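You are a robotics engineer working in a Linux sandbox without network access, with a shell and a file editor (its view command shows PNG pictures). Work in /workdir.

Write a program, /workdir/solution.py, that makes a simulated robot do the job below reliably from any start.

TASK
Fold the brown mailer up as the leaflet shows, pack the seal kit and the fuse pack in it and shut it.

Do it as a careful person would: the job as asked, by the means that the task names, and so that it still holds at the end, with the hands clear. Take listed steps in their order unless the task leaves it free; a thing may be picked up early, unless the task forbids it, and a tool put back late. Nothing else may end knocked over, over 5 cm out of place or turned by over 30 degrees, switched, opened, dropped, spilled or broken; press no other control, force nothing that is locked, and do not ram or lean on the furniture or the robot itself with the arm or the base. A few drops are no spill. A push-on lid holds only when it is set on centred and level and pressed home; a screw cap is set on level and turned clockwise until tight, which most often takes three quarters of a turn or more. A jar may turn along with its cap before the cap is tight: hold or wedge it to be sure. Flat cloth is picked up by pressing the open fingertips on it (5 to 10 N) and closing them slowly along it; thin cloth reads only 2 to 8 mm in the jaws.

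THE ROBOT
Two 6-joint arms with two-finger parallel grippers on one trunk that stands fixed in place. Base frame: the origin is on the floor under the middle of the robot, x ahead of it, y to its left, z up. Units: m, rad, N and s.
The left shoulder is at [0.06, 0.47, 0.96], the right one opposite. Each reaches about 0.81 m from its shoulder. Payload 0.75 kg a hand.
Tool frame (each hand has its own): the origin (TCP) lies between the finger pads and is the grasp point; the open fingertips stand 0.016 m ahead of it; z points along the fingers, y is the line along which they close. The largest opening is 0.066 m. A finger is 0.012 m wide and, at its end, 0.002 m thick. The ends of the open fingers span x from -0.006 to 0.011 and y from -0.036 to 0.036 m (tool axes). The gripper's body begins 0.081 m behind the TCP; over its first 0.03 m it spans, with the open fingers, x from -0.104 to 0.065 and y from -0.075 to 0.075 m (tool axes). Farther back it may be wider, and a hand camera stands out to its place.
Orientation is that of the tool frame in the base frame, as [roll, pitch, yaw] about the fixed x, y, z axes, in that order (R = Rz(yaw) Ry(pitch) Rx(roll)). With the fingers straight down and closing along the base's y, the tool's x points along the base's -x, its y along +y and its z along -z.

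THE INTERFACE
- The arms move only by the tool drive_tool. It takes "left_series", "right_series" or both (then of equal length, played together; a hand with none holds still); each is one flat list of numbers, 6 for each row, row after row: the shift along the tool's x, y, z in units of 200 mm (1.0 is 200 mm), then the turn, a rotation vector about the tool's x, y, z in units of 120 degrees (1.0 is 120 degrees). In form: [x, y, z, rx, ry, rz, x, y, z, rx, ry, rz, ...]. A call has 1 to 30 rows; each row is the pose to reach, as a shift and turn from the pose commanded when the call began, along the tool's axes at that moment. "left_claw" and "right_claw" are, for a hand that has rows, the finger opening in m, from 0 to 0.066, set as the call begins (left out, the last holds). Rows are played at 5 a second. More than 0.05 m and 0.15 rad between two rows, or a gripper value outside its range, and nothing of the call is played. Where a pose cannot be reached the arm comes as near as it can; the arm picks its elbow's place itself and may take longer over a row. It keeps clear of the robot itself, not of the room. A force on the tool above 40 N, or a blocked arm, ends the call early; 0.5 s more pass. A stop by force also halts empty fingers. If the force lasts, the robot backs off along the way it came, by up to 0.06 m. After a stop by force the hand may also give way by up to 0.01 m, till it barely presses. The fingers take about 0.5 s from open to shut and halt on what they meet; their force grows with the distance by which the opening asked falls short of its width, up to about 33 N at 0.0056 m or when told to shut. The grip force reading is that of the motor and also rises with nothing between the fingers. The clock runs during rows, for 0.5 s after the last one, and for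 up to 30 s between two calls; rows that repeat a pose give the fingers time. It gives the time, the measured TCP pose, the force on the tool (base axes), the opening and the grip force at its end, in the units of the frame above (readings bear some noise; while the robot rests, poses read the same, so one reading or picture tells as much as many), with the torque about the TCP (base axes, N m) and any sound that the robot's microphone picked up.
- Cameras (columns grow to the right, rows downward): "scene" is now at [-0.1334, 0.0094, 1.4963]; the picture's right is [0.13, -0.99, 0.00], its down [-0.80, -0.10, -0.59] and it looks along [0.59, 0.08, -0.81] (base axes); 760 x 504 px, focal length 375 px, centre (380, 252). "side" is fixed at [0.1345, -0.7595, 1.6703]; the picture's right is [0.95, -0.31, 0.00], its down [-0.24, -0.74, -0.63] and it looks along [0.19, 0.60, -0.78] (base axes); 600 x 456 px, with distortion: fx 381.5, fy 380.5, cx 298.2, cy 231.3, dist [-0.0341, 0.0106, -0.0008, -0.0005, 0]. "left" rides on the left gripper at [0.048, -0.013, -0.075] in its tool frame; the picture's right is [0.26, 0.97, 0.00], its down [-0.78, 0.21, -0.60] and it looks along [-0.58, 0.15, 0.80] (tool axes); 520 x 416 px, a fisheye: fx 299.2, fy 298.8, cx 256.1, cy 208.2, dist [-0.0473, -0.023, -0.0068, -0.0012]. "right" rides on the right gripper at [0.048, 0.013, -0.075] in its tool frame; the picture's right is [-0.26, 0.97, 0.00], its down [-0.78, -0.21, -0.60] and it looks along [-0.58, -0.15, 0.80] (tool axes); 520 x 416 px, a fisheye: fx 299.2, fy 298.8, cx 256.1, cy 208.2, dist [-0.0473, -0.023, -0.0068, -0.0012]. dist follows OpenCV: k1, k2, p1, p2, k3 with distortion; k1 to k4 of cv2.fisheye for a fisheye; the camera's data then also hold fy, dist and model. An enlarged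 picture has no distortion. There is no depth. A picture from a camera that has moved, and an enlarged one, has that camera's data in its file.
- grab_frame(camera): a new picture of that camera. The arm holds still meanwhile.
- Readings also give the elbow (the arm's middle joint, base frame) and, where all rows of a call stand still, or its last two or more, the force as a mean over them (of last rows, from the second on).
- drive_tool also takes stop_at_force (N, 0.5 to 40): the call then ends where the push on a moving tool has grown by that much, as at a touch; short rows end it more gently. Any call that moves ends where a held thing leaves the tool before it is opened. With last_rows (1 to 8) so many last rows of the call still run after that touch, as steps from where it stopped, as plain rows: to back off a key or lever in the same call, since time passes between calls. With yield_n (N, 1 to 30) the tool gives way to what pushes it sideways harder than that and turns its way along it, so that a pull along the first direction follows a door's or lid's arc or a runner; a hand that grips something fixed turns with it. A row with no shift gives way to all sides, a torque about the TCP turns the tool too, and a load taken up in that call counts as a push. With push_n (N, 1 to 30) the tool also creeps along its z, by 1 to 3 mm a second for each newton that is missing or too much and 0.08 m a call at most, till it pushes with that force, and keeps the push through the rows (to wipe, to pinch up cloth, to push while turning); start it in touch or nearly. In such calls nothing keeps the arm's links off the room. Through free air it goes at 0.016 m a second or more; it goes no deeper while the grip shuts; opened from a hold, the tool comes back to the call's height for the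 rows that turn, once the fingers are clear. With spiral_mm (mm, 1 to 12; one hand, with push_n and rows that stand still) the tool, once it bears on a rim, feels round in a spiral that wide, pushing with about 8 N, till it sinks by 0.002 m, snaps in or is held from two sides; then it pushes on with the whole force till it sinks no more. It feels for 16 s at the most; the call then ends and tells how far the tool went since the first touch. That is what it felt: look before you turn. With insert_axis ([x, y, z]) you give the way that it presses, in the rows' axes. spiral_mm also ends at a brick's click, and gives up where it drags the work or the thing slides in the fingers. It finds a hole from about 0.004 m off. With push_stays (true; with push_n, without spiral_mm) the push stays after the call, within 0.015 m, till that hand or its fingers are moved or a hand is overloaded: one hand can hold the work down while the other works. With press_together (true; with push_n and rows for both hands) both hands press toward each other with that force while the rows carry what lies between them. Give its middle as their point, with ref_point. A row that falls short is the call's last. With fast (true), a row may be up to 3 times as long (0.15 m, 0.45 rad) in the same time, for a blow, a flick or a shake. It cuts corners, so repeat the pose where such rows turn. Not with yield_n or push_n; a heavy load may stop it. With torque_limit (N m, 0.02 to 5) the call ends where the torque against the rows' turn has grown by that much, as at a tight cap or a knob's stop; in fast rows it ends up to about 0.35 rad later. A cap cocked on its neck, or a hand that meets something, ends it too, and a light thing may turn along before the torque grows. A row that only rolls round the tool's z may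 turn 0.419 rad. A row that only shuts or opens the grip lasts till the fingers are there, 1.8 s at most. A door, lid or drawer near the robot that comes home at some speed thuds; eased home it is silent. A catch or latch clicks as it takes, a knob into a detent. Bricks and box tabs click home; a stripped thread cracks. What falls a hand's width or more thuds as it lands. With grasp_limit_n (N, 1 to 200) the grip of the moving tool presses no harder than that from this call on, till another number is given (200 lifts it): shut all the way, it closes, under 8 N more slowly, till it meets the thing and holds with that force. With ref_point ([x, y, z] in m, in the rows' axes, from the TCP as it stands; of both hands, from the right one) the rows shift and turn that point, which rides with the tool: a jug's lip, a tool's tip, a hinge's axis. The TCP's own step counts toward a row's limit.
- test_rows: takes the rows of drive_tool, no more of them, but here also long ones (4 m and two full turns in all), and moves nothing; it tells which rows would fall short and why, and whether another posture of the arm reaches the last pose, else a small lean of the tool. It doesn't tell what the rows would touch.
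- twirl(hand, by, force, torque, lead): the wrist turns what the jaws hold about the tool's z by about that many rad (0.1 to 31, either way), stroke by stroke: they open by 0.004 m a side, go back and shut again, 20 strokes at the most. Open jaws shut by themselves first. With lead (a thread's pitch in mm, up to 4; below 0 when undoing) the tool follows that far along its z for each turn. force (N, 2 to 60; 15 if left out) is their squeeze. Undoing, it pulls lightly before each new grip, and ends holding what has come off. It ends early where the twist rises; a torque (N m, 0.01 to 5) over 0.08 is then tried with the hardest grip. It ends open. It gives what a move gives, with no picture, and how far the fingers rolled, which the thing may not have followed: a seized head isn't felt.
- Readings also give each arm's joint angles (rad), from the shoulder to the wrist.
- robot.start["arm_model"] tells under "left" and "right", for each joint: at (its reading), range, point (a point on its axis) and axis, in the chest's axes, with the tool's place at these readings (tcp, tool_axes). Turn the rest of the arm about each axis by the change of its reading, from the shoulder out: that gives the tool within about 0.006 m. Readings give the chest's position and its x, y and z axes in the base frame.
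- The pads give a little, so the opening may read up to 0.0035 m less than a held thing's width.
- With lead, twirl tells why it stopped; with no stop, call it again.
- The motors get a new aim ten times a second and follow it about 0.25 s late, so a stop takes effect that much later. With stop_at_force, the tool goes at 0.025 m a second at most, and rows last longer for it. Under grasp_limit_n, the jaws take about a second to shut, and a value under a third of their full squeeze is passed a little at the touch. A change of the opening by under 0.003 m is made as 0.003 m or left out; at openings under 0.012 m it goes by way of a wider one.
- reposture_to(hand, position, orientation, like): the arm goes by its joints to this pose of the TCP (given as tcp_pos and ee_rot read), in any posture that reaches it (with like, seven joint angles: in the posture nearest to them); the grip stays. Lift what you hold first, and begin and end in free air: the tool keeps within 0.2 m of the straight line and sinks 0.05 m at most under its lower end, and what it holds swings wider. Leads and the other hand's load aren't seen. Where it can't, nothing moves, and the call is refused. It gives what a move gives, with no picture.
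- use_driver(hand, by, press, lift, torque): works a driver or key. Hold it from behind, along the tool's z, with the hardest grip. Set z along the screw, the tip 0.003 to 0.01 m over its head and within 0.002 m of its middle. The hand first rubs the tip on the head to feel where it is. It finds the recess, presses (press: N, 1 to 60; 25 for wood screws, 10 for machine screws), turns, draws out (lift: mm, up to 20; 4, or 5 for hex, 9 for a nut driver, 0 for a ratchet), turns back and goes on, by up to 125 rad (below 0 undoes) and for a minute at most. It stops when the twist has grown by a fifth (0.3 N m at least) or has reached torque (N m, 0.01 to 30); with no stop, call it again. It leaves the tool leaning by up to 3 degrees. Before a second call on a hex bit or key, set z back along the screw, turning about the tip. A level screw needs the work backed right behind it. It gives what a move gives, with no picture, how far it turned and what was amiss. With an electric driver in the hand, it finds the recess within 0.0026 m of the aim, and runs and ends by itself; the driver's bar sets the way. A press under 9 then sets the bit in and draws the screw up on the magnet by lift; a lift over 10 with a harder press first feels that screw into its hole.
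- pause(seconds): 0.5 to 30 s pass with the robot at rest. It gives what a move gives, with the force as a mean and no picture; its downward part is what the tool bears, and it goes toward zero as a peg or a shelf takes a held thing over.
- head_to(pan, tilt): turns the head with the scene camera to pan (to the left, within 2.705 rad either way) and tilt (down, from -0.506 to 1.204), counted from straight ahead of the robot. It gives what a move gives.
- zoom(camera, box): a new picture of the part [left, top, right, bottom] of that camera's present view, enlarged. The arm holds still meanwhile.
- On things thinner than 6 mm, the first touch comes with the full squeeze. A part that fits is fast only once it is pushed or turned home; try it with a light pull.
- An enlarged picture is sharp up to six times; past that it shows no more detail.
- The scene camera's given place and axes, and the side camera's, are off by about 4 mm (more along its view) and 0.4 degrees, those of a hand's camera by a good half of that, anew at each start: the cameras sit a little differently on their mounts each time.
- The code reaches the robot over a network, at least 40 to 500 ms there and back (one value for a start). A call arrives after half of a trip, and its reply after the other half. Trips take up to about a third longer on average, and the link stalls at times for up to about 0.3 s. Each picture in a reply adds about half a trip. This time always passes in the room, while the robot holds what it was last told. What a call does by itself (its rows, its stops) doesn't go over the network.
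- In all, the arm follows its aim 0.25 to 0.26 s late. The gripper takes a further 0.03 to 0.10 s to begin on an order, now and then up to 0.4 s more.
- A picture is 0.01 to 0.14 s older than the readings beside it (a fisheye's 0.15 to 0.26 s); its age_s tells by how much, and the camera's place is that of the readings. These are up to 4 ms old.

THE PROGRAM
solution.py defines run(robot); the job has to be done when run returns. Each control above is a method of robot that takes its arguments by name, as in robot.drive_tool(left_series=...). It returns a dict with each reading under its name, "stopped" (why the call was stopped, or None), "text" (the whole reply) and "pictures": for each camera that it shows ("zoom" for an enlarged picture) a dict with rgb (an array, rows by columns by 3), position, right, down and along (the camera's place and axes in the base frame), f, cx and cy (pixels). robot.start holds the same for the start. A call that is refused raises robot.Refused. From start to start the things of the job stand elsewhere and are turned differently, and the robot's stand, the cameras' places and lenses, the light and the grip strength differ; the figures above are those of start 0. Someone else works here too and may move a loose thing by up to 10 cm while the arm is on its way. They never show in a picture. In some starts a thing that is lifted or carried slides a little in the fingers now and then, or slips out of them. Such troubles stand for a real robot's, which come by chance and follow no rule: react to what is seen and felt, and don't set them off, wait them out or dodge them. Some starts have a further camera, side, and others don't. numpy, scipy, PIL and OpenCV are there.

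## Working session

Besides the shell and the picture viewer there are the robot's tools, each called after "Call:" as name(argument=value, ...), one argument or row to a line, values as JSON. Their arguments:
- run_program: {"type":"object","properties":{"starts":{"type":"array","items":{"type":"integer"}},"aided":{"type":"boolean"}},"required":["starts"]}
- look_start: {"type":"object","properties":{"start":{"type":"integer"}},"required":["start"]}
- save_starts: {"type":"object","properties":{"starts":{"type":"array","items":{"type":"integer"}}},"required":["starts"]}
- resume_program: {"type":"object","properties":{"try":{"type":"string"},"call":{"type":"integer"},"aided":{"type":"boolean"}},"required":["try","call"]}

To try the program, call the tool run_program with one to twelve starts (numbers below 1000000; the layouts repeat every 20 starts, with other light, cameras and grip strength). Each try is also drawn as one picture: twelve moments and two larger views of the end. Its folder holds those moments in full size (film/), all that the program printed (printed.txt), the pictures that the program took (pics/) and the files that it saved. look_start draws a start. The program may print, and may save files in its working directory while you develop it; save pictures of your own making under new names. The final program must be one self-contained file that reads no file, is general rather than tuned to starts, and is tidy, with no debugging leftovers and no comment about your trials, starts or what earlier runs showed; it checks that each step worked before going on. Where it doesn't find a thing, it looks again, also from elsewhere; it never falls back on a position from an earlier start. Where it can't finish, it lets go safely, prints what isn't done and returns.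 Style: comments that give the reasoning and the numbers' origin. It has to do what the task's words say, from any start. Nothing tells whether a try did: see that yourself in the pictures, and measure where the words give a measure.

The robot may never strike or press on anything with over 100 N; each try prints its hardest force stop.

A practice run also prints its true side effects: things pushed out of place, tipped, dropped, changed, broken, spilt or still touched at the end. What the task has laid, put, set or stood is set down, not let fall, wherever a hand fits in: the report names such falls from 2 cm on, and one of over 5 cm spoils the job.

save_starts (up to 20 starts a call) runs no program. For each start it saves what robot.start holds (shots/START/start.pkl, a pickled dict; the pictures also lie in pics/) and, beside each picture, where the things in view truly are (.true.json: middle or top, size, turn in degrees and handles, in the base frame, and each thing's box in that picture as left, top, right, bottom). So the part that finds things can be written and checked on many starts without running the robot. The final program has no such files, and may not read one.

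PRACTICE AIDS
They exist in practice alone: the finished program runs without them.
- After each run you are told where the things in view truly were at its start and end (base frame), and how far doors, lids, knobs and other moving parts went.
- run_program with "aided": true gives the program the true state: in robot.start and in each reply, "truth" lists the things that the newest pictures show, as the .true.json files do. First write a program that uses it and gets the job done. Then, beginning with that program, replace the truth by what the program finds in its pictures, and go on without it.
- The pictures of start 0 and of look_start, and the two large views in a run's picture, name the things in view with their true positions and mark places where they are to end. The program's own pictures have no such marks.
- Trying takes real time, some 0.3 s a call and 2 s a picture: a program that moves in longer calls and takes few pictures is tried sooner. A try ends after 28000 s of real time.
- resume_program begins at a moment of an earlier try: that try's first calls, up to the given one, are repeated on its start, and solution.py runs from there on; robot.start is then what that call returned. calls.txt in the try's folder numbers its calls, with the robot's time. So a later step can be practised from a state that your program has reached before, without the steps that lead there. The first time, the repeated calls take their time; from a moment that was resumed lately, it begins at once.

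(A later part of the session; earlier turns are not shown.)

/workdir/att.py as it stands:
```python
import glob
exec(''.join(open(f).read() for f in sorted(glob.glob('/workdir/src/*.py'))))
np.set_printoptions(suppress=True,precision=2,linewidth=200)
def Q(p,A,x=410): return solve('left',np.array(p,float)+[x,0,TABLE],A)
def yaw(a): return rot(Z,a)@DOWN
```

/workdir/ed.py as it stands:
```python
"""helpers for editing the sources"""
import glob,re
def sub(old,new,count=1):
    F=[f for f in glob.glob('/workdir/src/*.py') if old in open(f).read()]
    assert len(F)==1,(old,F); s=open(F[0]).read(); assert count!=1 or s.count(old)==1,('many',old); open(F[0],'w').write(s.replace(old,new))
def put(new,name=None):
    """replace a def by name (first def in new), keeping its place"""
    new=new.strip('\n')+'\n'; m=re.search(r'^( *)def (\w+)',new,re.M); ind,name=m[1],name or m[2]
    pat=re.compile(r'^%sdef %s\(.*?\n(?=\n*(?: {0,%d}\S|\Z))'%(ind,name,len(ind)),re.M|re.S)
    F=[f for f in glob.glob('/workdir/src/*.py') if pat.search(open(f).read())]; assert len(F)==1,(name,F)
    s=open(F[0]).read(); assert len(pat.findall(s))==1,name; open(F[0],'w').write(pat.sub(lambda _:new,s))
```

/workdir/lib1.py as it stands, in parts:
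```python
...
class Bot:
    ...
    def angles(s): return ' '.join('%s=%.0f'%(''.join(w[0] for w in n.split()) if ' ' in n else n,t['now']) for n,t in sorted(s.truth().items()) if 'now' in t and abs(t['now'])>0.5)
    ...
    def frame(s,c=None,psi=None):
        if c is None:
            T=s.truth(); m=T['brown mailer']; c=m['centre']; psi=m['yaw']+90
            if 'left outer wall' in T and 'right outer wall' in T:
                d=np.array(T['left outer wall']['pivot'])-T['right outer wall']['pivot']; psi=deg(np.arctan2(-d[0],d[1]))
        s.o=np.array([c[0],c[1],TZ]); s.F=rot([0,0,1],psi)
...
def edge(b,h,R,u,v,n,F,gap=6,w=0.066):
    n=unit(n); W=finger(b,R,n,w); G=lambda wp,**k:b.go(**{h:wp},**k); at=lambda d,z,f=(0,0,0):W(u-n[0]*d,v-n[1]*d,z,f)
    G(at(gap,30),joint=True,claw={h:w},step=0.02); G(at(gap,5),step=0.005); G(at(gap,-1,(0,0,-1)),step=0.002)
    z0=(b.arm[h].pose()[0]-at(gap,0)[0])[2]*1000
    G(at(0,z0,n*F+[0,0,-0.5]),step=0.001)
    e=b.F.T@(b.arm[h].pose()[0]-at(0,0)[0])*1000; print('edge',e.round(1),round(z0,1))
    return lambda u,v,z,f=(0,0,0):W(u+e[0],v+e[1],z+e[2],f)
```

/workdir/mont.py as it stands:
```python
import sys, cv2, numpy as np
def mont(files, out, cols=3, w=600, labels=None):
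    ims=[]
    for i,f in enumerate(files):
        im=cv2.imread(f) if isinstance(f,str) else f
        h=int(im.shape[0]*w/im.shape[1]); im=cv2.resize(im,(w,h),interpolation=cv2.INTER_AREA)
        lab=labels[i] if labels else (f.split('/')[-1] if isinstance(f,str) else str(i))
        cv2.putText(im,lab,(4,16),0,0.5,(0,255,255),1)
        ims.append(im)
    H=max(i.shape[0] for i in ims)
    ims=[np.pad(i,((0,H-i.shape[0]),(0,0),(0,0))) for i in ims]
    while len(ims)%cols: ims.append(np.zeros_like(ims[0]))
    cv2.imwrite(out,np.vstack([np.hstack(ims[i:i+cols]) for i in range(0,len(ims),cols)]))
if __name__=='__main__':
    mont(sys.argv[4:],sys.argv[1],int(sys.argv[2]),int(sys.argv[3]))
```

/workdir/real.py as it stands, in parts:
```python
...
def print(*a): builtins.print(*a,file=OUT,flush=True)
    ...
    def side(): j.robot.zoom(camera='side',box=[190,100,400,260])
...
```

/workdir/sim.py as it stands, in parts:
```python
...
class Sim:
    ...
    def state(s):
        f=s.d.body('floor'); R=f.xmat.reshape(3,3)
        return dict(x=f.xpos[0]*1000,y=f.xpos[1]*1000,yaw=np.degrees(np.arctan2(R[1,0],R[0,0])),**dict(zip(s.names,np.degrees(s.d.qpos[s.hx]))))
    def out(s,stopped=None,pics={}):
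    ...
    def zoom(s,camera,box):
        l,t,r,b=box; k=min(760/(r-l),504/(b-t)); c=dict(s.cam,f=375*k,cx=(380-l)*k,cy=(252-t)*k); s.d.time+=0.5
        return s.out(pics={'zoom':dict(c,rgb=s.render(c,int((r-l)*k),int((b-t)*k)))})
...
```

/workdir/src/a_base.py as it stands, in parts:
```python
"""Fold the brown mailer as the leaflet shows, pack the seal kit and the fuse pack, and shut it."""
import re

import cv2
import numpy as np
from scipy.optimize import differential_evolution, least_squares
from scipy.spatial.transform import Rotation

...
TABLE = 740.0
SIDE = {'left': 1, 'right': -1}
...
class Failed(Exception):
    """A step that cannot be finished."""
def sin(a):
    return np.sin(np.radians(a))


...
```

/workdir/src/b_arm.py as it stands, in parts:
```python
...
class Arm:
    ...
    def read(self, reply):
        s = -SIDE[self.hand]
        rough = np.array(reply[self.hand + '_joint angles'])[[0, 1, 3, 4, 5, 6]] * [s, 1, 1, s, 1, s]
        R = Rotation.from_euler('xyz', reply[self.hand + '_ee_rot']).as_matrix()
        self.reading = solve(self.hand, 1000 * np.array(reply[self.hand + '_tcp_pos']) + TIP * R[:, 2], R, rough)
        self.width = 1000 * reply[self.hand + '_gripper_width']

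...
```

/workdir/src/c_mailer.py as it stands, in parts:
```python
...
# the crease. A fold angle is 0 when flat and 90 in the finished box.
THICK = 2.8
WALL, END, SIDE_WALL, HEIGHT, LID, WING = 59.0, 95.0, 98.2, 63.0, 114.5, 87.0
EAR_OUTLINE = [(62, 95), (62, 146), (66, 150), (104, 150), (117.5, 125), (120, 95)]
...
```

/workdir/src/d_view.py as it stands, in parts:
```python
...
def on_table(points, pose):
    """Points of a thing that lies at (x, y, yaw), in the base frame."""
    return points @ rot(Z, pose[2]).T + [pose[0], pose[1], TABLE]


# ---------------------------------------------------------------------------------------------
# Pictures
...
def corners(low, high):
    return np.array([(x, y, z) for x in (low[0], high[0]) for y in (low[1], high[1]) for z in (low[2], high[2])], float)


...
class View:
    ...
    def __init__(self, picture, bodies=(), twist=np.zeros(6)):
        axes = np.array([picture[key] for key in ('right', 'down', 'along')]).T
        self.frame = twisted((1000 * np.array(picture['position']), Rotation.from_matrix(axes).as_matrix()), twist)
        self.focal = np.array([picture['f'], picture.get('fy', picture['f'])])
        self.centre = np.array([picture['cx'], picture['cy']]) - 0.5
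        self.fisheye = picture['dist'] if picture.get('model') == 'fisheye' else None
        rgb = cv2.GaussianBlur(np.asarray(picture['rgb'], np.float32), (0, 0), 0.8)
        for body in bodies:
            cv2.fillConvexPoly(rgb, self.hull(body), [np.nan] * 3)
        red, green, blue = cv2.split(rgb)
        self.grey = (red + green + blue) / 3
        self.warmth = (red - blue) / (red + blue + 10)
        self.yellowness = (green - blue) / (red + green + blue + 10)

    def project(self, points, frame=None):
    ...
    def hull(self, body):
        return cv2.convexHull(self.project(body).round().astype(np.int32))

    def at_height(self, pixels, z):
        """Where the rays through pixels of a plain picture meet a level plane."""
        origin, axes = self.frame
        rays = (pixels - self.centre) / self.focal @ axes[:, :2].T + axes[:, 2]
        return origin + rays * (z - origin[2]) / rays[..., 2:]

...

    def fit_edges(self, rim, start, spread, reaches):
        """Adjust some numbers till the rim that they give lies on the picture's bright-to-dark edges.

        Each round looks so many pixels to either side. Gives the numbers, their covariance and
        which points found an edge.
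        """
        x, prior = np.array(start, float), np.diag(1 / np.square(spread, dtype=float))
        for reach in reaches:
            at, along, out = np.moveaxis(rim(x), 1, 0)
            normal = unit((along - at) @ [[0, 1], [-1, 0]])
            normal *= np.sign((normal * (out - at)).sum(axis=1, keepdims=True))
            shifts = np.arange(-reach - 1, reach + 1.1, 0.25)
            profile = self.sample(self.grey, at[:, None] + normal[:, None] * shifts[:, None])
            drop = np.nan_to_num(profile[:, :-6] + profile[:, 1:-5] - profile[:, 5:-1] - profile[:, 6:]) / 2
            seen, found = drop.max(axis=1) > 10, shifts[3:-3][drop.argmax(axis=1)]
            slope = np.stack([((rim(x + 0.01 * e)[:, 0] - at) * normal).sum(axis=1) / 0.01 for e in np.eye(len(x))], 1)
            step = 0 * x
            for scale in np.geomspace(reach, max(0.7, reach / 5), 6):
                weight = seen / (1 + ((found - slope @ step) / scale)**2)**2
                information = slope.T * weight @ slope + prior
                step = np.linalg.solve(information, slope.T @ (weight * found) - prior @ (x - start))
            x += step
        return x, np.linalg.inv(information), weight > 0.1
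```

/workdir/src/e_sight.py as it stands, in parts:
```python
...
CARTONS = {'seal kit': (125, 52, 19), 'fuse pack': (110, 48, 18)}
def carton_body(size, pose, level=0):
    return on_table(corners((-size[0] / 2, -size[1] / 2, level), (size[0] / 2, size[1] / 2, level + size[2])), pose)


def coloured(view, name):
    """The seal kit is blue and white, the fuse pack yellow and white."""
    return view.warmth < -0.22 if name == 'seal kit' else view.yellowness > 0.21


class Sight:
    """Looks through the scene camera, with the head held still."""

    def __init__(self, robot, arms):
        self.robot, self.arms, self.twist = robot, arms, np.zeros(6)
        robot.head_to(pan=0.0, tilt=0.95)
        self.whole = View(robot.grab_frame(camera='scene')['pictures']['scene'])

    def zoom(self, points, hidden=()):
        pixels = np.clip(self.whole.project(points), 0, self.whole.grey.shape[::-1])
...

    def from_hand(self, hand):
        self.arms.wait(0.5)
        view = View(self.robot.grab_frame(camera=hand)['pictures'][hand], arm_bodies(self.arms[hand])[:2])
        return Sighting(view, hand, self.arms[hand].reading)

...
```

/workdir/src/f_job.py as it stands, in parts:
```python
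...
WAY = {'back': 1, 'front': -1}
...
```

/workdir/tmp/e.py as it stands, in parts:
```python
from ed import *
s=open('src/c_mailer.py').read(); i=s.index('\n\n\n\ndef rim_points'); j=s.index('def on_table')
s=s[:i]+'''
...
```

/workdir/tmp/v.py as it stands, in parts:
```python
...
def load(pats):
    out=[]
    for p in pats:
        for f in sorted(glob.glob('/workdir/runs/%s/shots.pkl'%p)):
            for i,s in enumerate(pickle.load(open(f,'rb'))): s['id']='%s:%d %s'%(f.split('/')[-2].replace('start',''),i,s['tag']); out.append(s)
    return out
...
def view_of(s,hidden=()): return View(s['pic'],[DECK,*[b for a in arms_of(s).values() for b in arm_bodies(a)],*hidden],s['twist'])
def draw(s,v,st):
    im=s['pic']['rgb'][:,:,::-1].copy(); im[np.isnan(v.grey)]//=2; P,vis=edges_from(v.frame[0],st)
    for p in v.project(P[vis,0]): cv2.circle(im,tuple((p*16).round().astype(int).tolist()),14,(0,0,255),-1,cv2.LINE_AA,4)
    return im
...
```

View /workdir/tmp/a.png

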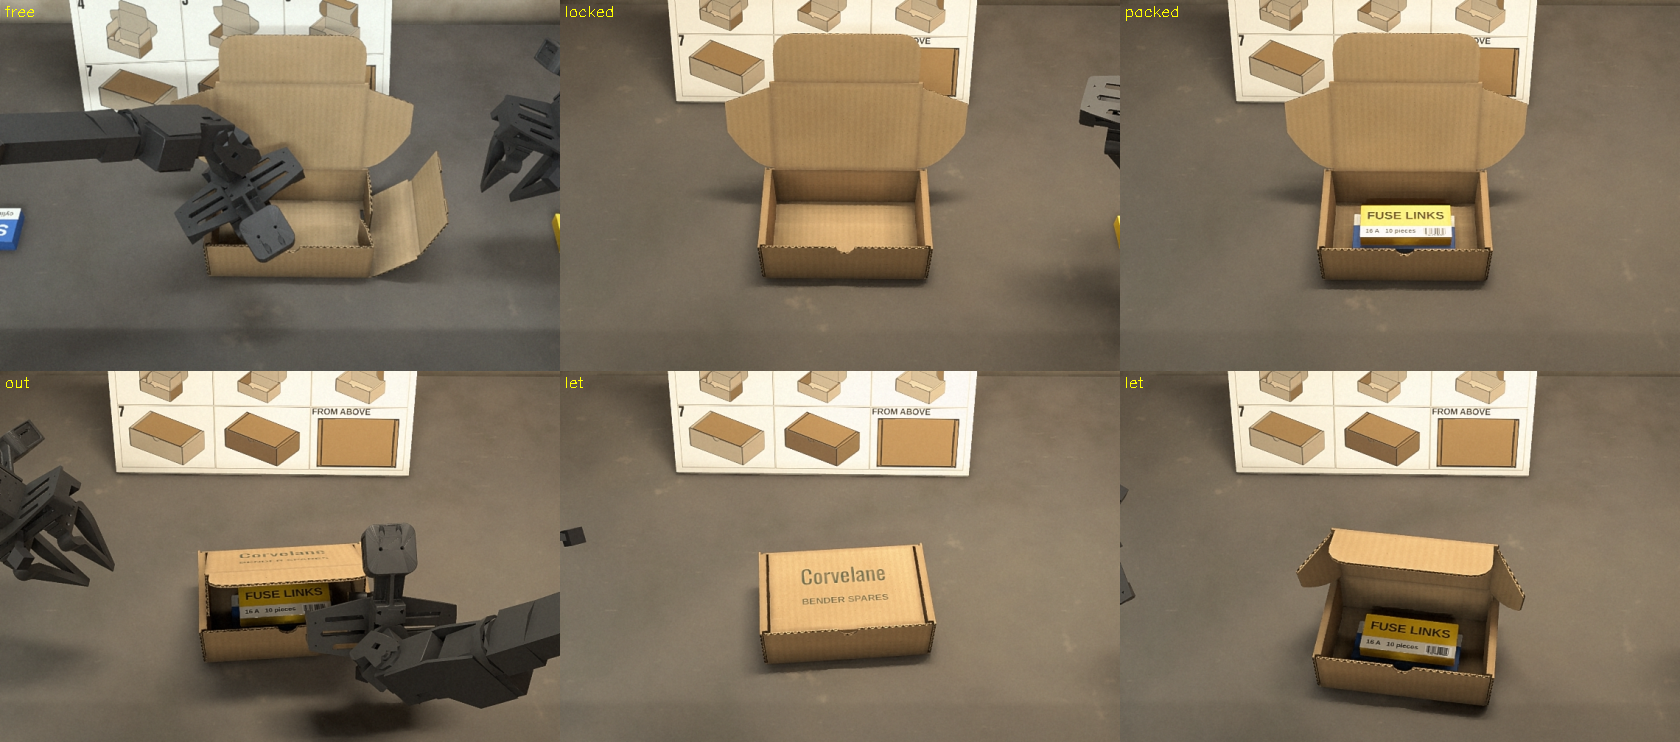

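```bash
cd /workdir && grep -n "rim_points\|^def on_table" src/*.py; python - <<'EOF'
d=open('src/d_view.py').read(); k=d.index('# -----------')
open('src/c_mailer.py','a').write(d[:k]); open('src/d_view.py','w').write(d[k:])
EOF
PYTHONPATH=. python tmp/e.py && python tmp/v.py
```

```text
src/d_view.py:2:def rim_points():
src/d_view.py:19:RIM_PANEL, RIM = rim_points()
src/d_view.py:22:def on_table(points, pose):
1.4357447624206543 ms 961
1.4322686195373535 ms 961
1.3905000686645508 ms 961
1.4449310302734375 ms 961
```

View /workdir/tmp/a.png

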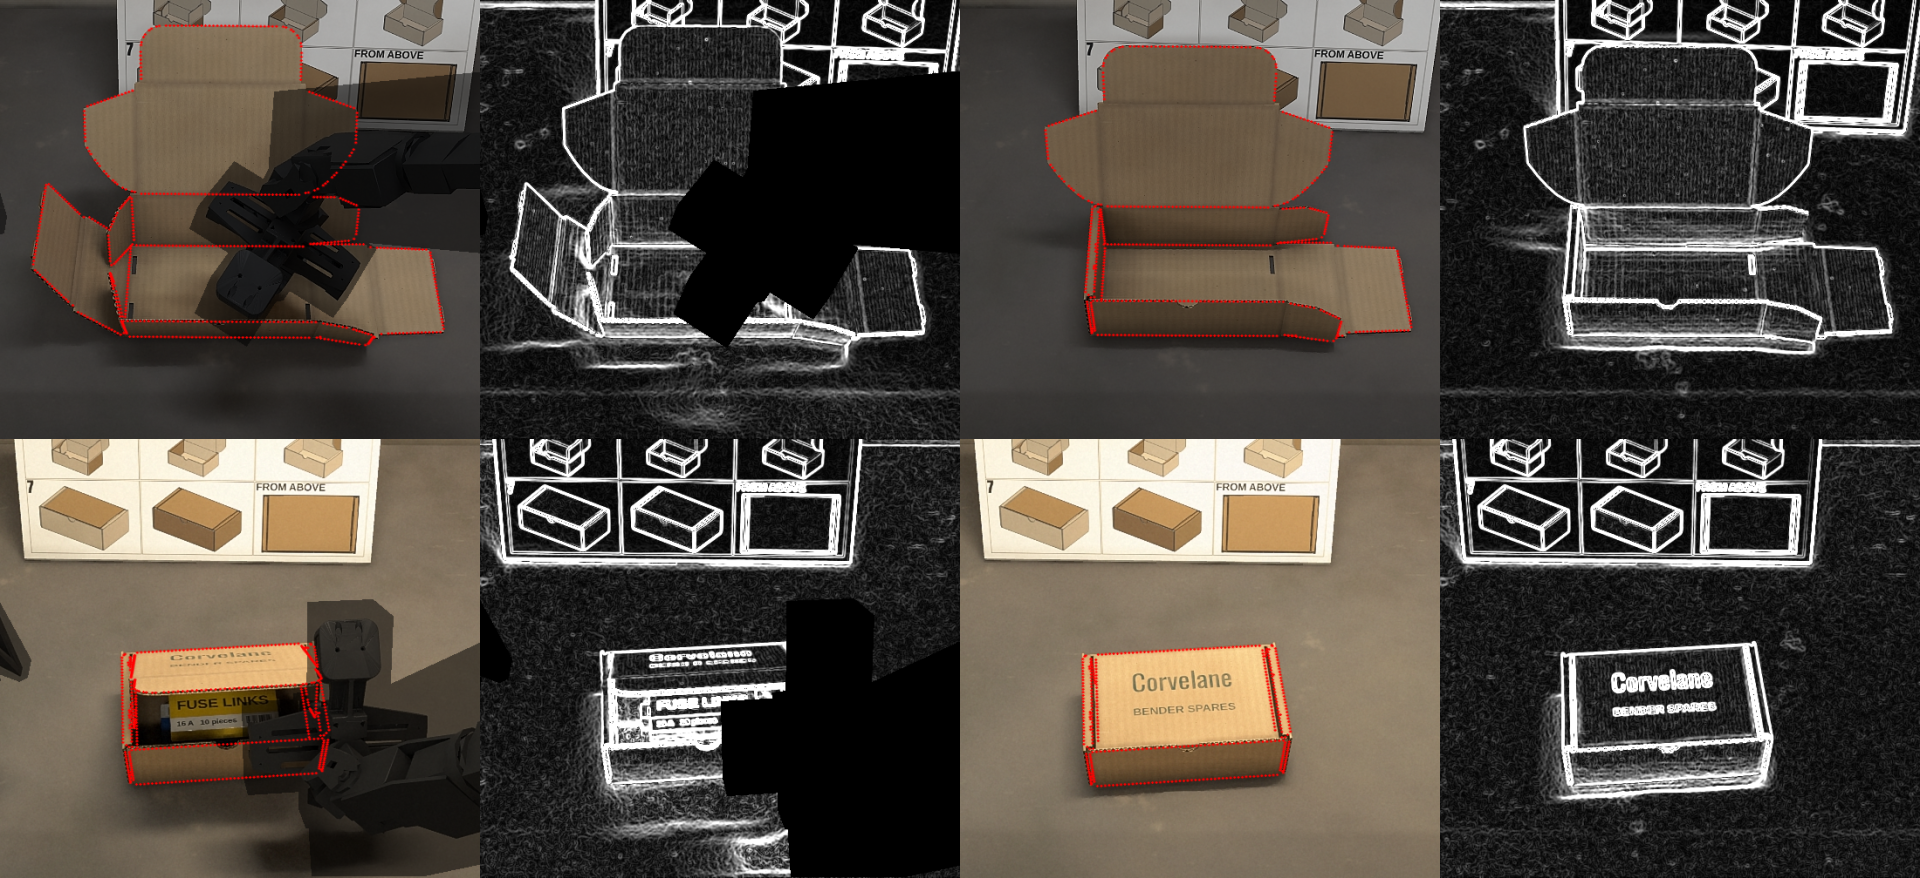

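```bash
cd /workdir && cat > tmp/e.py <<'EOF'
from ed import *
sub("""        red, green, blue = cv2.split(rgb)
""","""        self.rgb = rgb
        red, green, blue = cv2.split(rgb)
""")
sub("""    def fit_edges(self, rim, start, spread, reaches):
        \"\"\"Adjust some numbers till the rim that they give lies on the picture's bright-to-dark edges.

        Each round looks so many pixels to either side. Gives the numbers, their covariance and
        which points found an edge.
""","""    @cached_property
    def distances(self):
        \"\"\"For eight directions, each pixel's distance from the nearest edge that runs about that way.\"\"\"
        dx, dy = (np.nan_to_num(125 * cv2.Sobel(np.log(self.rgb + 20), -1, *order)) for order in ((1, 0), (0, 1)))
        strongest = np.hypot(dx, dy).argmax(axis=2)[..., None]
        dx, dy = (np.take_along_axis(d, strongest, 2)[..., 0] for d in (dx, dy))
        edges = cv2.Canny(np.int16(dx), np.int16(dy), 25, 50, L2gradient=True) > 0
        askew = [abs(np.sin(np.arctan2(-dx, dy) - k * np.pi / 8)) > 0.4 for k in range(8)]
        maps = [cv2.distanceTransform(np.uint8(wrong | ~edges), cv2.DIST_L2, 3) + 0 * self.grey for wrong in askew]
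        return np.pad(maps, ((0, 0), (1, 1), (1, 1)), constant_values=np.nan)

    def misses(self, points):
        \"\"\"For edge points in sight: how far each lies from an edge in the picture, and how long it shows.\"\"\"
        at, along = np.moveaxis(self.project(points[:, :2]), 1, 0)
        column, row = np.clip(at + 1.5, 0, np.subtract(self.distances.shape[:0:-1], 1)).astype(int).T
        way = np.round(np.arctan2(*(along - at).T[::-1]) * 8 / np.pi).astype(int) % 8
        distance = self.distances[way, row, column]
        return distance[distance >= 0], np.linalg.norm(along - at, axis=1)[distance >= 0]

    def fit_edges(self, rim, start, spread, reaches, either=False):
        \"\"\"Adjust some numbers till the rim that they give lies on the picture's edges.

        Those are bright to dark, or either way. Each round looks so many pixels to each side.
        Gives the numbers, their covariance and which points found an edge.
""")
sub("""            seen, found = drop.max""","""            if either:
                drop = abs(drop) * 1.5 / (1 + (shifts[3:-3] / reach)**2)
            seen, found = drop.max""")
sub("import re\n","import re\nfrom functools import cached_property\n")
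sub("""    def from_hand(self, hand):""","""    def mailer(self, expected, loose, hidden=()):
        \"\"\"The mailer's pose and fold angles. Each group of loose folds is searched within its ranges.\"\"\"
        for reach in ((14, 14, 6), (130, 130, 40)):
            middle = np.array([expected['x'], expected['y'], TABLE])
            box = np.r_[corners((-150 - reach[0], -235 - reach[1], 0), (190, 235 + reach[1], 0)), [[150, 0, 245]]]
            fit = MailerFit(self.zoom(middle + box, hidden), expected)
            fit.search({key: (expected[key] - r, expected[key] + r) for key, r in zip(POSE, reach)}, 4 + reach[0] / 15)
            for ranges in loose:
                fit.refine([key for group in loose for key in group])
                fit.search(ranges, 3)
            fit.refine([key for group in loose for key in group])
            self.debug = fit
            if fit.agreement() > 0.7:
                return fit.state
        raise Failed('the mailer cannot be made out')

    def from_hand(self, hand):""")
sub('''class Sight:
''','''class MailerFit:
    """Moves and folds the model of the mailer till its edges lie on those of a picture."""

    def __init__(self, view, state):
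        self.view, self.eye, self.state = view, view.frame[0], dict(state)

    def misses(self, state):
        points, visible = edges_from(self.eye, state)
        return self.view.misses(points[visible])

    def agreement(self):
        distance, length = self.misses(self.state)
        return length[distance < 2.5].sum() / (length.sum() + 10)

    def search(self, ranges, tolerance):
        def score(values):
            distance, length = self.misses({**self.state, **dict(zip(ranges, values))})
            return length @ (np.exp(-distance / tolerance) - 0.45)

        now = [self.state[key] for key in ranges]
        low, high = np.array(list(ranges.values()), float).T
        best = search(score, (low + high) / 2, (high - low) / 2, 7 * len(ranges))
        if score(best) > score(now) + 3:
            self.state.update(zip(ranges, best))

    def refine(self, folds):
        keys, visible = [*POSE, *folds], edges_from(self.eye, self.state)[1]

        def rim(values):
            return self.view.project(edges_from(self.eye, {**self.state, **dict(zip(keys, values))})[0][visible])

        start = [self.state[key] for key in keys]
        self.state.update(zip(keys, self.view.fit_edges(rim, start, [5, 5, 2] + [3] * len(folds), (6, 3, 2), True)[0]))


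class Sight:
''')
sub("THICK = 2.8\n","POSE = ('x', 'y', 'yaw')\nTHICK = 2.8\n")
EOF
PYTHONPATH=. python tmp/e.py; cat > tmp/w.py <<'EOF'
from v import *
S=[s for s in load(sys.argv[1].split(',')) if s['tag'].split()[0] not in('wide','near','cal','clear','slid','failed')]
rng=np.random.default_rng(0); I=[];L=[]
def LOCK(h): return {h+' outer':89.6,h+' top':81,h+' inner':98,h+' front ear':90,h+' back ear':90,'front':90,'back':90}
for s in S:
    T=s['state']; tag=s['tag']; e=dict.fromkeys(T,0.); loose=[]
    lk=[h for h in SIDE if T[h+' top']>75]; h='right' if 'left' in lk else 'left'
    if tag=='locked' and lk: h=lk.pop()
    if tag in('up','back','front'):
        w='front' if T['front']>40 else 'back'; e.update(back=80,lid=-19); e[w]=82
        loose=[{'back':(0,100),'lid':(-50,20)}]+[{'front':(0,100)}]*(w=='front')+[{'%s %s ear'%(k,w):(-30,40)} for k in SIDE]
    else:
        e.update(back=69,front=71,lid=-19); e.update({'right back ear':-9,'right front ear':-9})
        for k in lk: e.update(LOCK(k))
        if len(lk)<2:
            loose=[{'lid':(-50,20)}] if lk else [{'back':(50,100),'lid':(-50,20)},{'front':(50,100)}]
            e.update({h+' back ear':88 if lk else 68,h+' front ear':100 if lk else 78})
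            if tag=='free': e.update({h+' outer':46,h+' top':5,h+' inner':12})
            if tag=='locked': e.update(LOCK(h))
            loose+=[{h+' outer':(0,92),h+' inner':(0,140)}]+[{'%s %s ear'%(h,w):(-20,130)} for w in WAY]
        else:
            if tag=='out': e.update({'lid':52,'left wing':88,'right wing':88})
            if tag in('let','shut'): e.update({'lid':90,'tuck':89,'left wing':88,'right wing':88})
            loose=[{'lid':(-45,92),'tuck':(-5,100)}]+[{k+' wing':(-10,90)} for k in SIDE]
    e.update(x=T['x']+rng.uniform(-8,8),y=T['y']+rng.uniform(-8,8),yaw=T['yaw']+rng.uniform(-3,3))
    g=Sight.__new__(Sight); v=view_of(s); g.zoom=lambda *a:v; t=time.time()
    try: g.mailer(e,loose); ok=''
    except Failed: ok='FAILED'
    st=g.debug.state; keys=[k for d in loose for k in d]
    print('%-22s %.0fs q%.2f'%(s['id'],time.time()-t,g.debug.agreement()),np.round([st[k]-T[k] for k in POSE],1),' '.join('%s=%.0f(%.0f)'%(''.join(x[0] for x in k.split()) if ' ' in k else k,st[k],T[k]) for k in keys if abs(st[k]-T[k])>4),ok,flush=True)
    if len(sys.argv)>2 and s['id'].split()[0] in sys.argv[2:]: I.append(draw(s,v,st)); L.append(s['id'])
if I: mont(I,'/workdir/tmp/a.png',min(3,len(I)),640,L)
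EOF
cd tmp; export OMP_NUM_THREADS=1; python w.py '073_start9,056_start4' > o1.txt 2>&1 & python w.py '073_start3,07[56]*' > o2.txt 2>&1; wait; cat o1.txt o2.txt
```

```text
073_9:7 up             2s q0.93 [ 0.5 -0.2  0. ]  
073_9:8 back           2s q0.98 [-0.7 -0.   0.2]  
073_9:9 up             2s q0.96 [ 1.3 -0.7  1.2] front=58(81) 
073_9:10 front         2s q0.96 [-0.7  0.   0.1]  
073_9:11 ears          2s q0.98 [-0.6  0.3  0.1]  
073_9:12 free          3s q0.96 [-0.4  0.2  0.1]  
073_9:13 locked        3s q0.95 [-1.4  0.3  0.1] lbe=94(90) lfe=80(90) 
073_9:14 ears          3s q0.95 [-0.6 -0.8  0.3]  
073_9:15 free          3s q0.96 [-0.6 -0.8 -0.1] ro=38(76) ri=26(30) 
073_9:16 locked        7s q0.36 [69.9 -3.9  0.5] front=102(90) li=108(99) lfe=83(90) FAILED
073_9:19 packed        5s q0.23 [76.3 -7.4 -6.5] lid=9(-18) ro=0(53) ri=0(79) rbe=13(89) rfe=42(90) FAILED
056_4:7 up             2s q0.97 [ 0.8 -0.7 -0.2]  
056_4:8 back           2s q0.97 [ 0.6 -0.9  0.2]  
056_4:9 up             2s q0.95 [ 1.8 -1.9  0.4] front=58(81) 
056_4:10 front         2s q0.94 [ 0.4 -0.7 -0. ]  
056_4:11 ears          4s q0.94 [ 0.2 -0.7 -0. ] lid=-14(-18) front=57(71) 
056_4:12 free          3s q0.94 [ 0.2 -0.9 -0. ] lid=-13(-18) 
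056_4:13 locked        2s q0.95 [ 0.3 -0.5 -0. ] li=106(99) lbe=96(90) lfe=82(90) 
056_4:14 ears          2s q0.94 [ 0.6 -1.9  0.4] rbe=100(91) 
056_4:15 free          2s q0.95 [ 0.8 -1.  -0.1] ro=47(90) rbe=99(91) 
056_4:16 locked        2s q0.95 [ 1.1 -0.  -0.2] ri=107(100) rbe=96(90) 
056_4:19 packed        2s q0.96 [ 1.2 -0.2 -0.4]  
056_4:22 packed        2s q0.95 [ 1.2 -0.2 -0.1]  
056_4:23 out           2s q0.92 [-1.8 -0.2 -0.1] lid=41(51) tuck=35(-0) 
073_3:7 up             2s q0.95 [ 0.6  0.  -0.5]  
073_3:8 back           2s q0.98 [0.6 0.3 0.1]  
073_3:9 up             3s q0.94 [ 1.7 -1.5  1.4] front=59(80) 
073_3:10 front         3s q0.94 [ 0.6 -0.3 -0. ]  
073_3:11 ears          3s q0.95 [ 0.6 -0.3  0. ] lfe=71(75) 
073_3:12 free          4s q0.97 [ 0.5 -0.1 -0. ]  
073_3:13 locked        4s q0.93 [ 0.4  0.4 -0.1] lbe=97(90) lfe=96(90) 
073_3:14 ears          2s q0.94 [ 0.1 -1.   0. ]  
073_3:15 free          3s q0.95 [ 0.  -0.2 -0.3] ro=48(90) 
073_3:16 locked        3s q0.91 [0.4 0.1 0. ] ri=108(99) rbe=96(90) 
073_3:19 packed        2s q0.96 [ 0.2  0.1 -0.2]  
073_3:22 packed        2s q0.97 [0.1 0.1 0.2]  
073_3:23 out           2s q0.93 [-1.9  1.8 -0.2]  
073_3:24 let           2s q0.91 [-0.4 -0.3 -0.1]  
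073_3:25 shut          2s q0.82 [-0.4  0.1  0.3] tuck=61(52) 
075_3:0 out            2s q0.89 [-1.   1.3 -0.8] lid=60(51) tuck=33(-0) 
075_3:1 let            2s q0.86 [ 1.   0.  -0.1] lid=23(14) tuck=-1(61) lw=40(51) rw=91(52) 
075_3:2 shut           2s q0.93 [3.3 0.1 0.3]  
076_3:0 out            2s q0.94 [-0.8  0.9 -0.4] tuck=4(-0) 
076_3:1 let            2s q0.87 [ 0.9 -0.   0.1] tuck=82(88) rw=66(89) 
076_3:2 shut           2s q0.92 [ 0.7 -0.1  0.2] tuck=82(88) rw=66(89) 
```

```bash
cd /workdir && cat > tmp/e.py <<'EOF'
from ed import *
sub("""        distance = self.distances[way, row, column]
        return distance[distance >= 0], np.linalg.norm(along - at, axis=1)[distance >= 0]
""","""        distance, length = self.distances[way, row, column], np.linalg.norm(along - at, axis=1)
        # Edges that coincide in the picture share their length, or the fit would seek that out.
        first, second = cKDTree(at).query_pairs(4, output_type='ndarray').T
        overlap = 1 - np.linalg.norm(at[first] - at[second], axis=1) / 4
        crowd = length + np.bincount(np.r_[first, second], np.r_[overlap * length[second], overlap * length[first]], len(at))
        return distance[distance >= 0], (length / np.maximum(crowd, 1))[distance >= 0]
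""")
sub("from scipy.spatial.transform","from scipy.spatial import cKDTree\nfrom scipy.spatial.transform")
sub("7 * len(ranges))","9 * len(ranges))")
EOF
PYTHONPATH=. python tmp/e.py; cd tmp; export OMP_NUM_THREADS=1; python w.py '073_start9,056_start4' 073_9:9 056_4:11 073_9:15 > o1.txt 2>&1 & python w.py '073_start3,07[56]*' > o2.txt 2>&1; wait; cat o1.txt o2.txt | grep '('
```

```text
073_9:9 up             4s q0.95 [ 0.8 -0.7  1.2] front=85(81) 
073_9:15 free          3s q0.96 [-0.6 -0.9 -0.1] ro=38(76) ri=26(30) 
073_9:16 locked        7s q0.34 [94.2 -5.7  0.3] back=98(90) lid=-12(-19) front=80(90) li=109(99) lfe=82(90) FAILED
073_9:19 packed        5s q0.35 [66.8 29.4  0.3] lid=-14(-18) ro=0(53) ri=2(79) rbe=9(89) rfe=31(90) FAILED
056_4:9 up             5s q0.94 [ 1.5 -1.8  0.3] front=85(81) 
056_4:11 ears          4s q0.95 [ 0.2 -0.7  0. ] lid=-14(-18) 
056_4:12 free          3s q0.95 [ 0.2 -0.9 -0. ] lid=-13(-18) 
056_4:15 free          4s q0.95 [ 0.9 -0.8 -0.1] ro=46(90) 
056_4:16 locked        3s q0.95 [ 1.  -0.  -0.2] rbe=96(90) 
073_3:9 up             3s q0.93 [ 1.3 -1.2  1.4] front=86(80) 
073_3:11 ears          3s q0.95 [ 0.6 -0.3  0. ] lfe=71(75) 
073_3:13 locked        4s q0.92 [ 0.3  0.3 -0.1] lbe=96(90) lfe=94(90) 
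073_3:15 free          4s q0.94 [ 0.  -0.2 -0.3] ro=48(90) 
073_3:23 out           3s q0.91 [-1.7  1.6 -0.6] lid=60(52) tuck=29(-0) lw=93(88) 
073_3:25 shut          2s q0.85 [-0.4  0.1  0.2] tuck=74(52) 
075_3:0 out            4s q0.89 [-1.   1.3 -0.8] lid=60(51) tuck=33(-0) 
075_3:1 let            3s q0.84 [ 1.   0.2 -0.1] tuck=20(61) 
075_3:2 shut           3s q0.85 [-12.4   0.8   0.3] lid=80(18) tuck=94(70) lw=89(64) rw=65(52) 
076_3:0 out            3s q0.90 [-0.6  1.3 -0.7] lid=59(51) tuck=17(-0) 
076_3:1 let            2s q0.91 [ 0.4 -0.3  0.2] tuck=94(88) lw=73(89) 
076_3:2 shut           2s q0.93 [ 0.2 -0.4  0.3] tuck=100(88) lw=85(89) 
```

View /workdir/tmp/a.png

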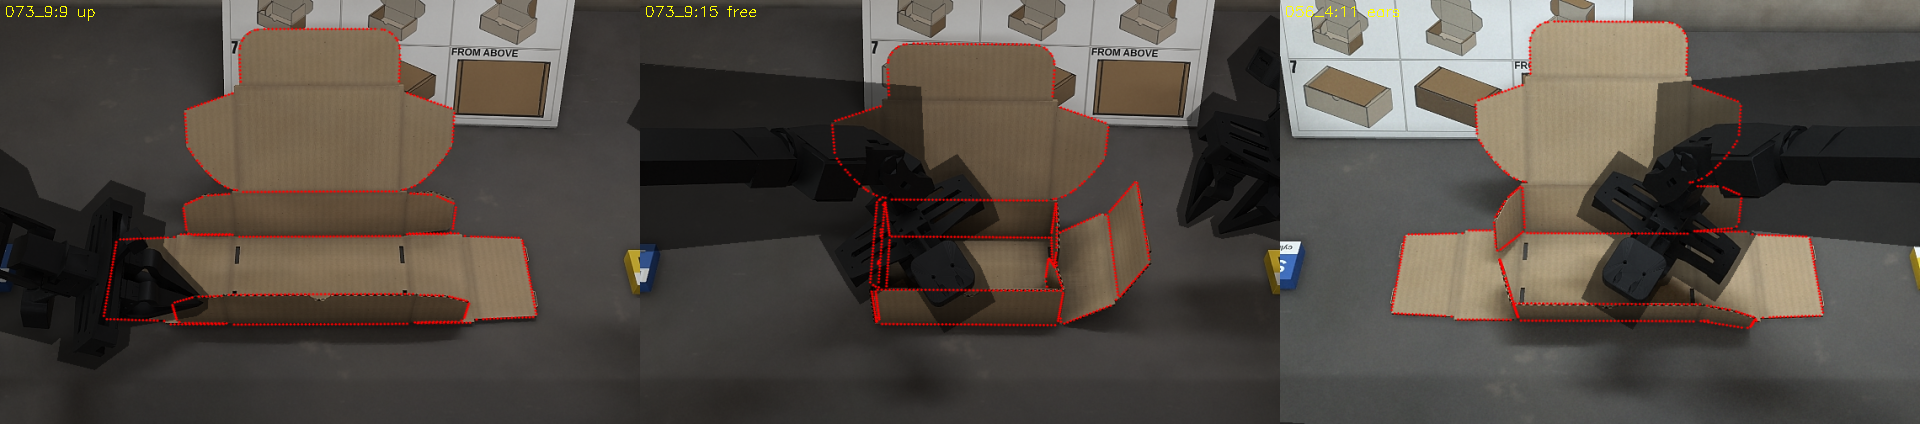

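```bash
cd /workdir && cat > tmp/e.py <<'EOF'
from ed import *
sub("""        self.yellowness = (green - blue) / (red + green + blue + 10)
""","")
put('''
def coloured(view, name):
    """The seal kit's blue or the fuse pack's yellow: both have more green than any brown or grey."""
    green = np.log(view.rgb + 10) @ np.float32([-2, 3, -1])
    return (green > np.nanmedian(green) + 0.3) & ((view.warmth > 0) == (name == 'fuse pack'))
''')
put('''
    def carton(self, name, around, level=0, hidden=()):
        """A carton's (x, y, yaw) if it lies flat near a place, on a level so far above the table."""
        size = CARTONS[name]
        view = self.zoom(carton_body((260, 260, 0), (*around[:2], 0), level), hidden)
        colour, blue = coloured(view, name), view.rgb[..., 2]
        label = (blue > 1.7 * np.nanpercentile(blue, 40)) & (abs(view.warmth - 0.05) < 0.15)
        mask = cv2.morphologyEx(np.uint8(colour | label), cv2.MORPH_CLOSE, np.ones((15, 15)))
        votes = np.float32(np.where(np.isnan(blue), 0, mask + colour * 1.0 - 0.5))

        def inside(pose):
            return cv2.fillConvexPoly(0 * mask, view.hull(carton_body(size, pose, level)), 1)

        pose = search(lambda pose: cv2.sumElems(cv2.copyTo(votes, inside(pose)))[0], (*around[:2], 0), (50, 50, 100), 35)
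        shown = (inside(pose) > 0) & (blue >= 0)
        self.debug = view, mask, mask[shown].mean(), colour[shown].mean()
        return pose if mask[shown].sum() > 0.7 * shown.sum() and colour[shown].mean() > 0.25 else None

    def spot(self, name):
        """About where on the table a carton's colour shows most."""
        view = self.zoom(corners((220, -560, TABLE), (760, 560, TABLE)))
        _, _, stats, middles = cv2.connectedComponentsWithStats(np.uint8(coloured(view, name)))
        blobs = [(area, x, y) for area, (x, y, _) in zip(stats[1:, -1], view.at_height(middles[1:], TABLE + 15))
                 if area > 30 and 150 < x < 800 and abs(y) < 600]
        return max(blobs)[1:] if blobs else None
''')
EOF
PYTHONPATH=. python tmp/e.py; cat > tmp/c.py <<'EOF'
from v import *
S=load(sys.argv[1].split(',')); I=[];L=[]
for s in S:
    k,*n=s['tag'].split(' ',1); g=Sight.__new__(Sight); g.zoom=lambda p,h=():view_of(s,h)
    if k=='wide': at=g.spot(n[0]); print(s['id'],None if at is None else (at-s['items'][n[0]][:2]).round(),end=' ')
    if k in('near','packed'):
        lev=0; hid=()
        if k=='packed':
            n=[name]; lev=THICK+19*(name=='fuse pack'); st=s['state']; at=(st['x'],st['y']); hid=[on_table(corners((-62,-100,0),(-55,100,67)),[st[x] for x in POSE])]; print('   packed',end=' ')
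        name=n[0]
        if at is None: print(); continue
        t=time.time(); p=g.carton(name,at,lev,hid); d=None if p is None else ((p-s['items'][name]+90)%180-90).round(1); print(d,'%.2f %.2f'%g.debug[2:],'%.0fs'%(time.time()-t))
        if p is None or abs(d).max()>2.5:
            im=s['pic']['rgb'][:,:,::-1].copy(); im[cv2.Canny(g.debug[1]*255,1,1)>0]=(0,0,255); I.append(im); L.append(s['id'])
if I: mont(I[:8],'/workdir/tmp/a.png',4,450,L)
EOF
cd tmp; python c.py '056*,073*'
```

```text
056_18:1 wide seal kit [-18.  -3.] [-1.2 -0.4 -0.1] 0.95 0.56 0s
056_18:3 wide fuse pack [-10.  -4.] [ 0.3  1.1 -0.2] 0.98 0.66 0s
056_4:1 wide seal kit [-16.  -2.] [ 1.6 -1.1 -0. ] 0.96 0.51 0s
056_4:3 wide fuse pack [ -8. -10.] [-0.4 -1.   0.4] 0.98 0.65 1s
056_4:17 wide seal kit [-14.  -5.] [ 1.2 -1.7 -0.4] 0.95 0.58 0s
   packed [-1.4 -0.1  0.8] 0.98 0.39 0s
056_4:20 wide fuse pack [-13.   2.] [-0.7 -0.5 -0.3] 0.98 0.71 0s
   packed [-1.3 -0.5 -0.7] 0.98 0.71 0s
056_8:1 wide seal kit [-22.  -4.] [-0.3 -0.6 -0.1] 0.95 0.56 0s
056_8:3 wide fuse pack [-13.   9.] [-1.1  1.8  0.2] 0.97 0.71 0s
073_11:1 wide seal kit [-16. -12.] [ 0.5 -0.9  1.2] 0.95 0.54 0s
073_11:3 wide fuse pack [11.  1.] [0.3 1.6 0.2] 0.98 0.67 0s
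073_11:17 wide seal kit [-19.  -2.] [-0.3 -0.  -0.9] 0.95 0.56 1s
   packed None nan nan 0s
073_11:20 wide fuse pack [10. -6.] [0.5 2.2 0.6] 0.95 0.67 0s
   packed [-9.9  6.4  4.2] 0.94 0.67 0s
073_18:1 wide seal kit [-18.  -3.] [-0.7  0.4  0.1] 0.95 0.56 0s
073_18:3 wide fuse pack [-10.  -4.] [ 1.1  1.2 -0.3] 0.98 0.66 0s
073_3:1 wide seal kit [-16.  -4.] [ 0.5 -1.1 -0.6] 0.94 0.43 0s
073_3:3 wide fuse pack [ 1. 11.] [ 0.3  0.4 -0.2] 0.98 0.63 0s
073_3:17 wide seal kit [-16.  -4.] [-0.1 -1.4 -1.1] 0.94 0.43 0s
   packed None 0.96 0.20 0s
073_3:20 wide fuse pack [2. 3.] [0.  0.5 0.5] 0.99 0.68 0s
   packed [2.4 0.4 0.3] 0.98 0.65 0s
073_9:1 wide seal kit [-11. -16.] [-1.   0.2 -0.6] 0.95 0.52 0s
073_9:3 wide fuse pack [-9. -2.] [-0.8  1.5 -0.1] 0.98 0.68 0s
073_9:17 wide seal kit [ 9. -8.] [-0.3 -1.1  0.3] 0.94 0.53 0s
   packed None 0.00 0.00 0s
073_9:20 wide fuse pack [10. -1.] [-0.   1.2  0.3] 0.98 0.69 0s<string>:687: RuntimeWarning: Mean of empty slice.
numpy/_core/_methods.py:144: RuntimeWarning: invalid value encountered in scalar divide
  ret = ret.dtype.type(ret / rcount)
```

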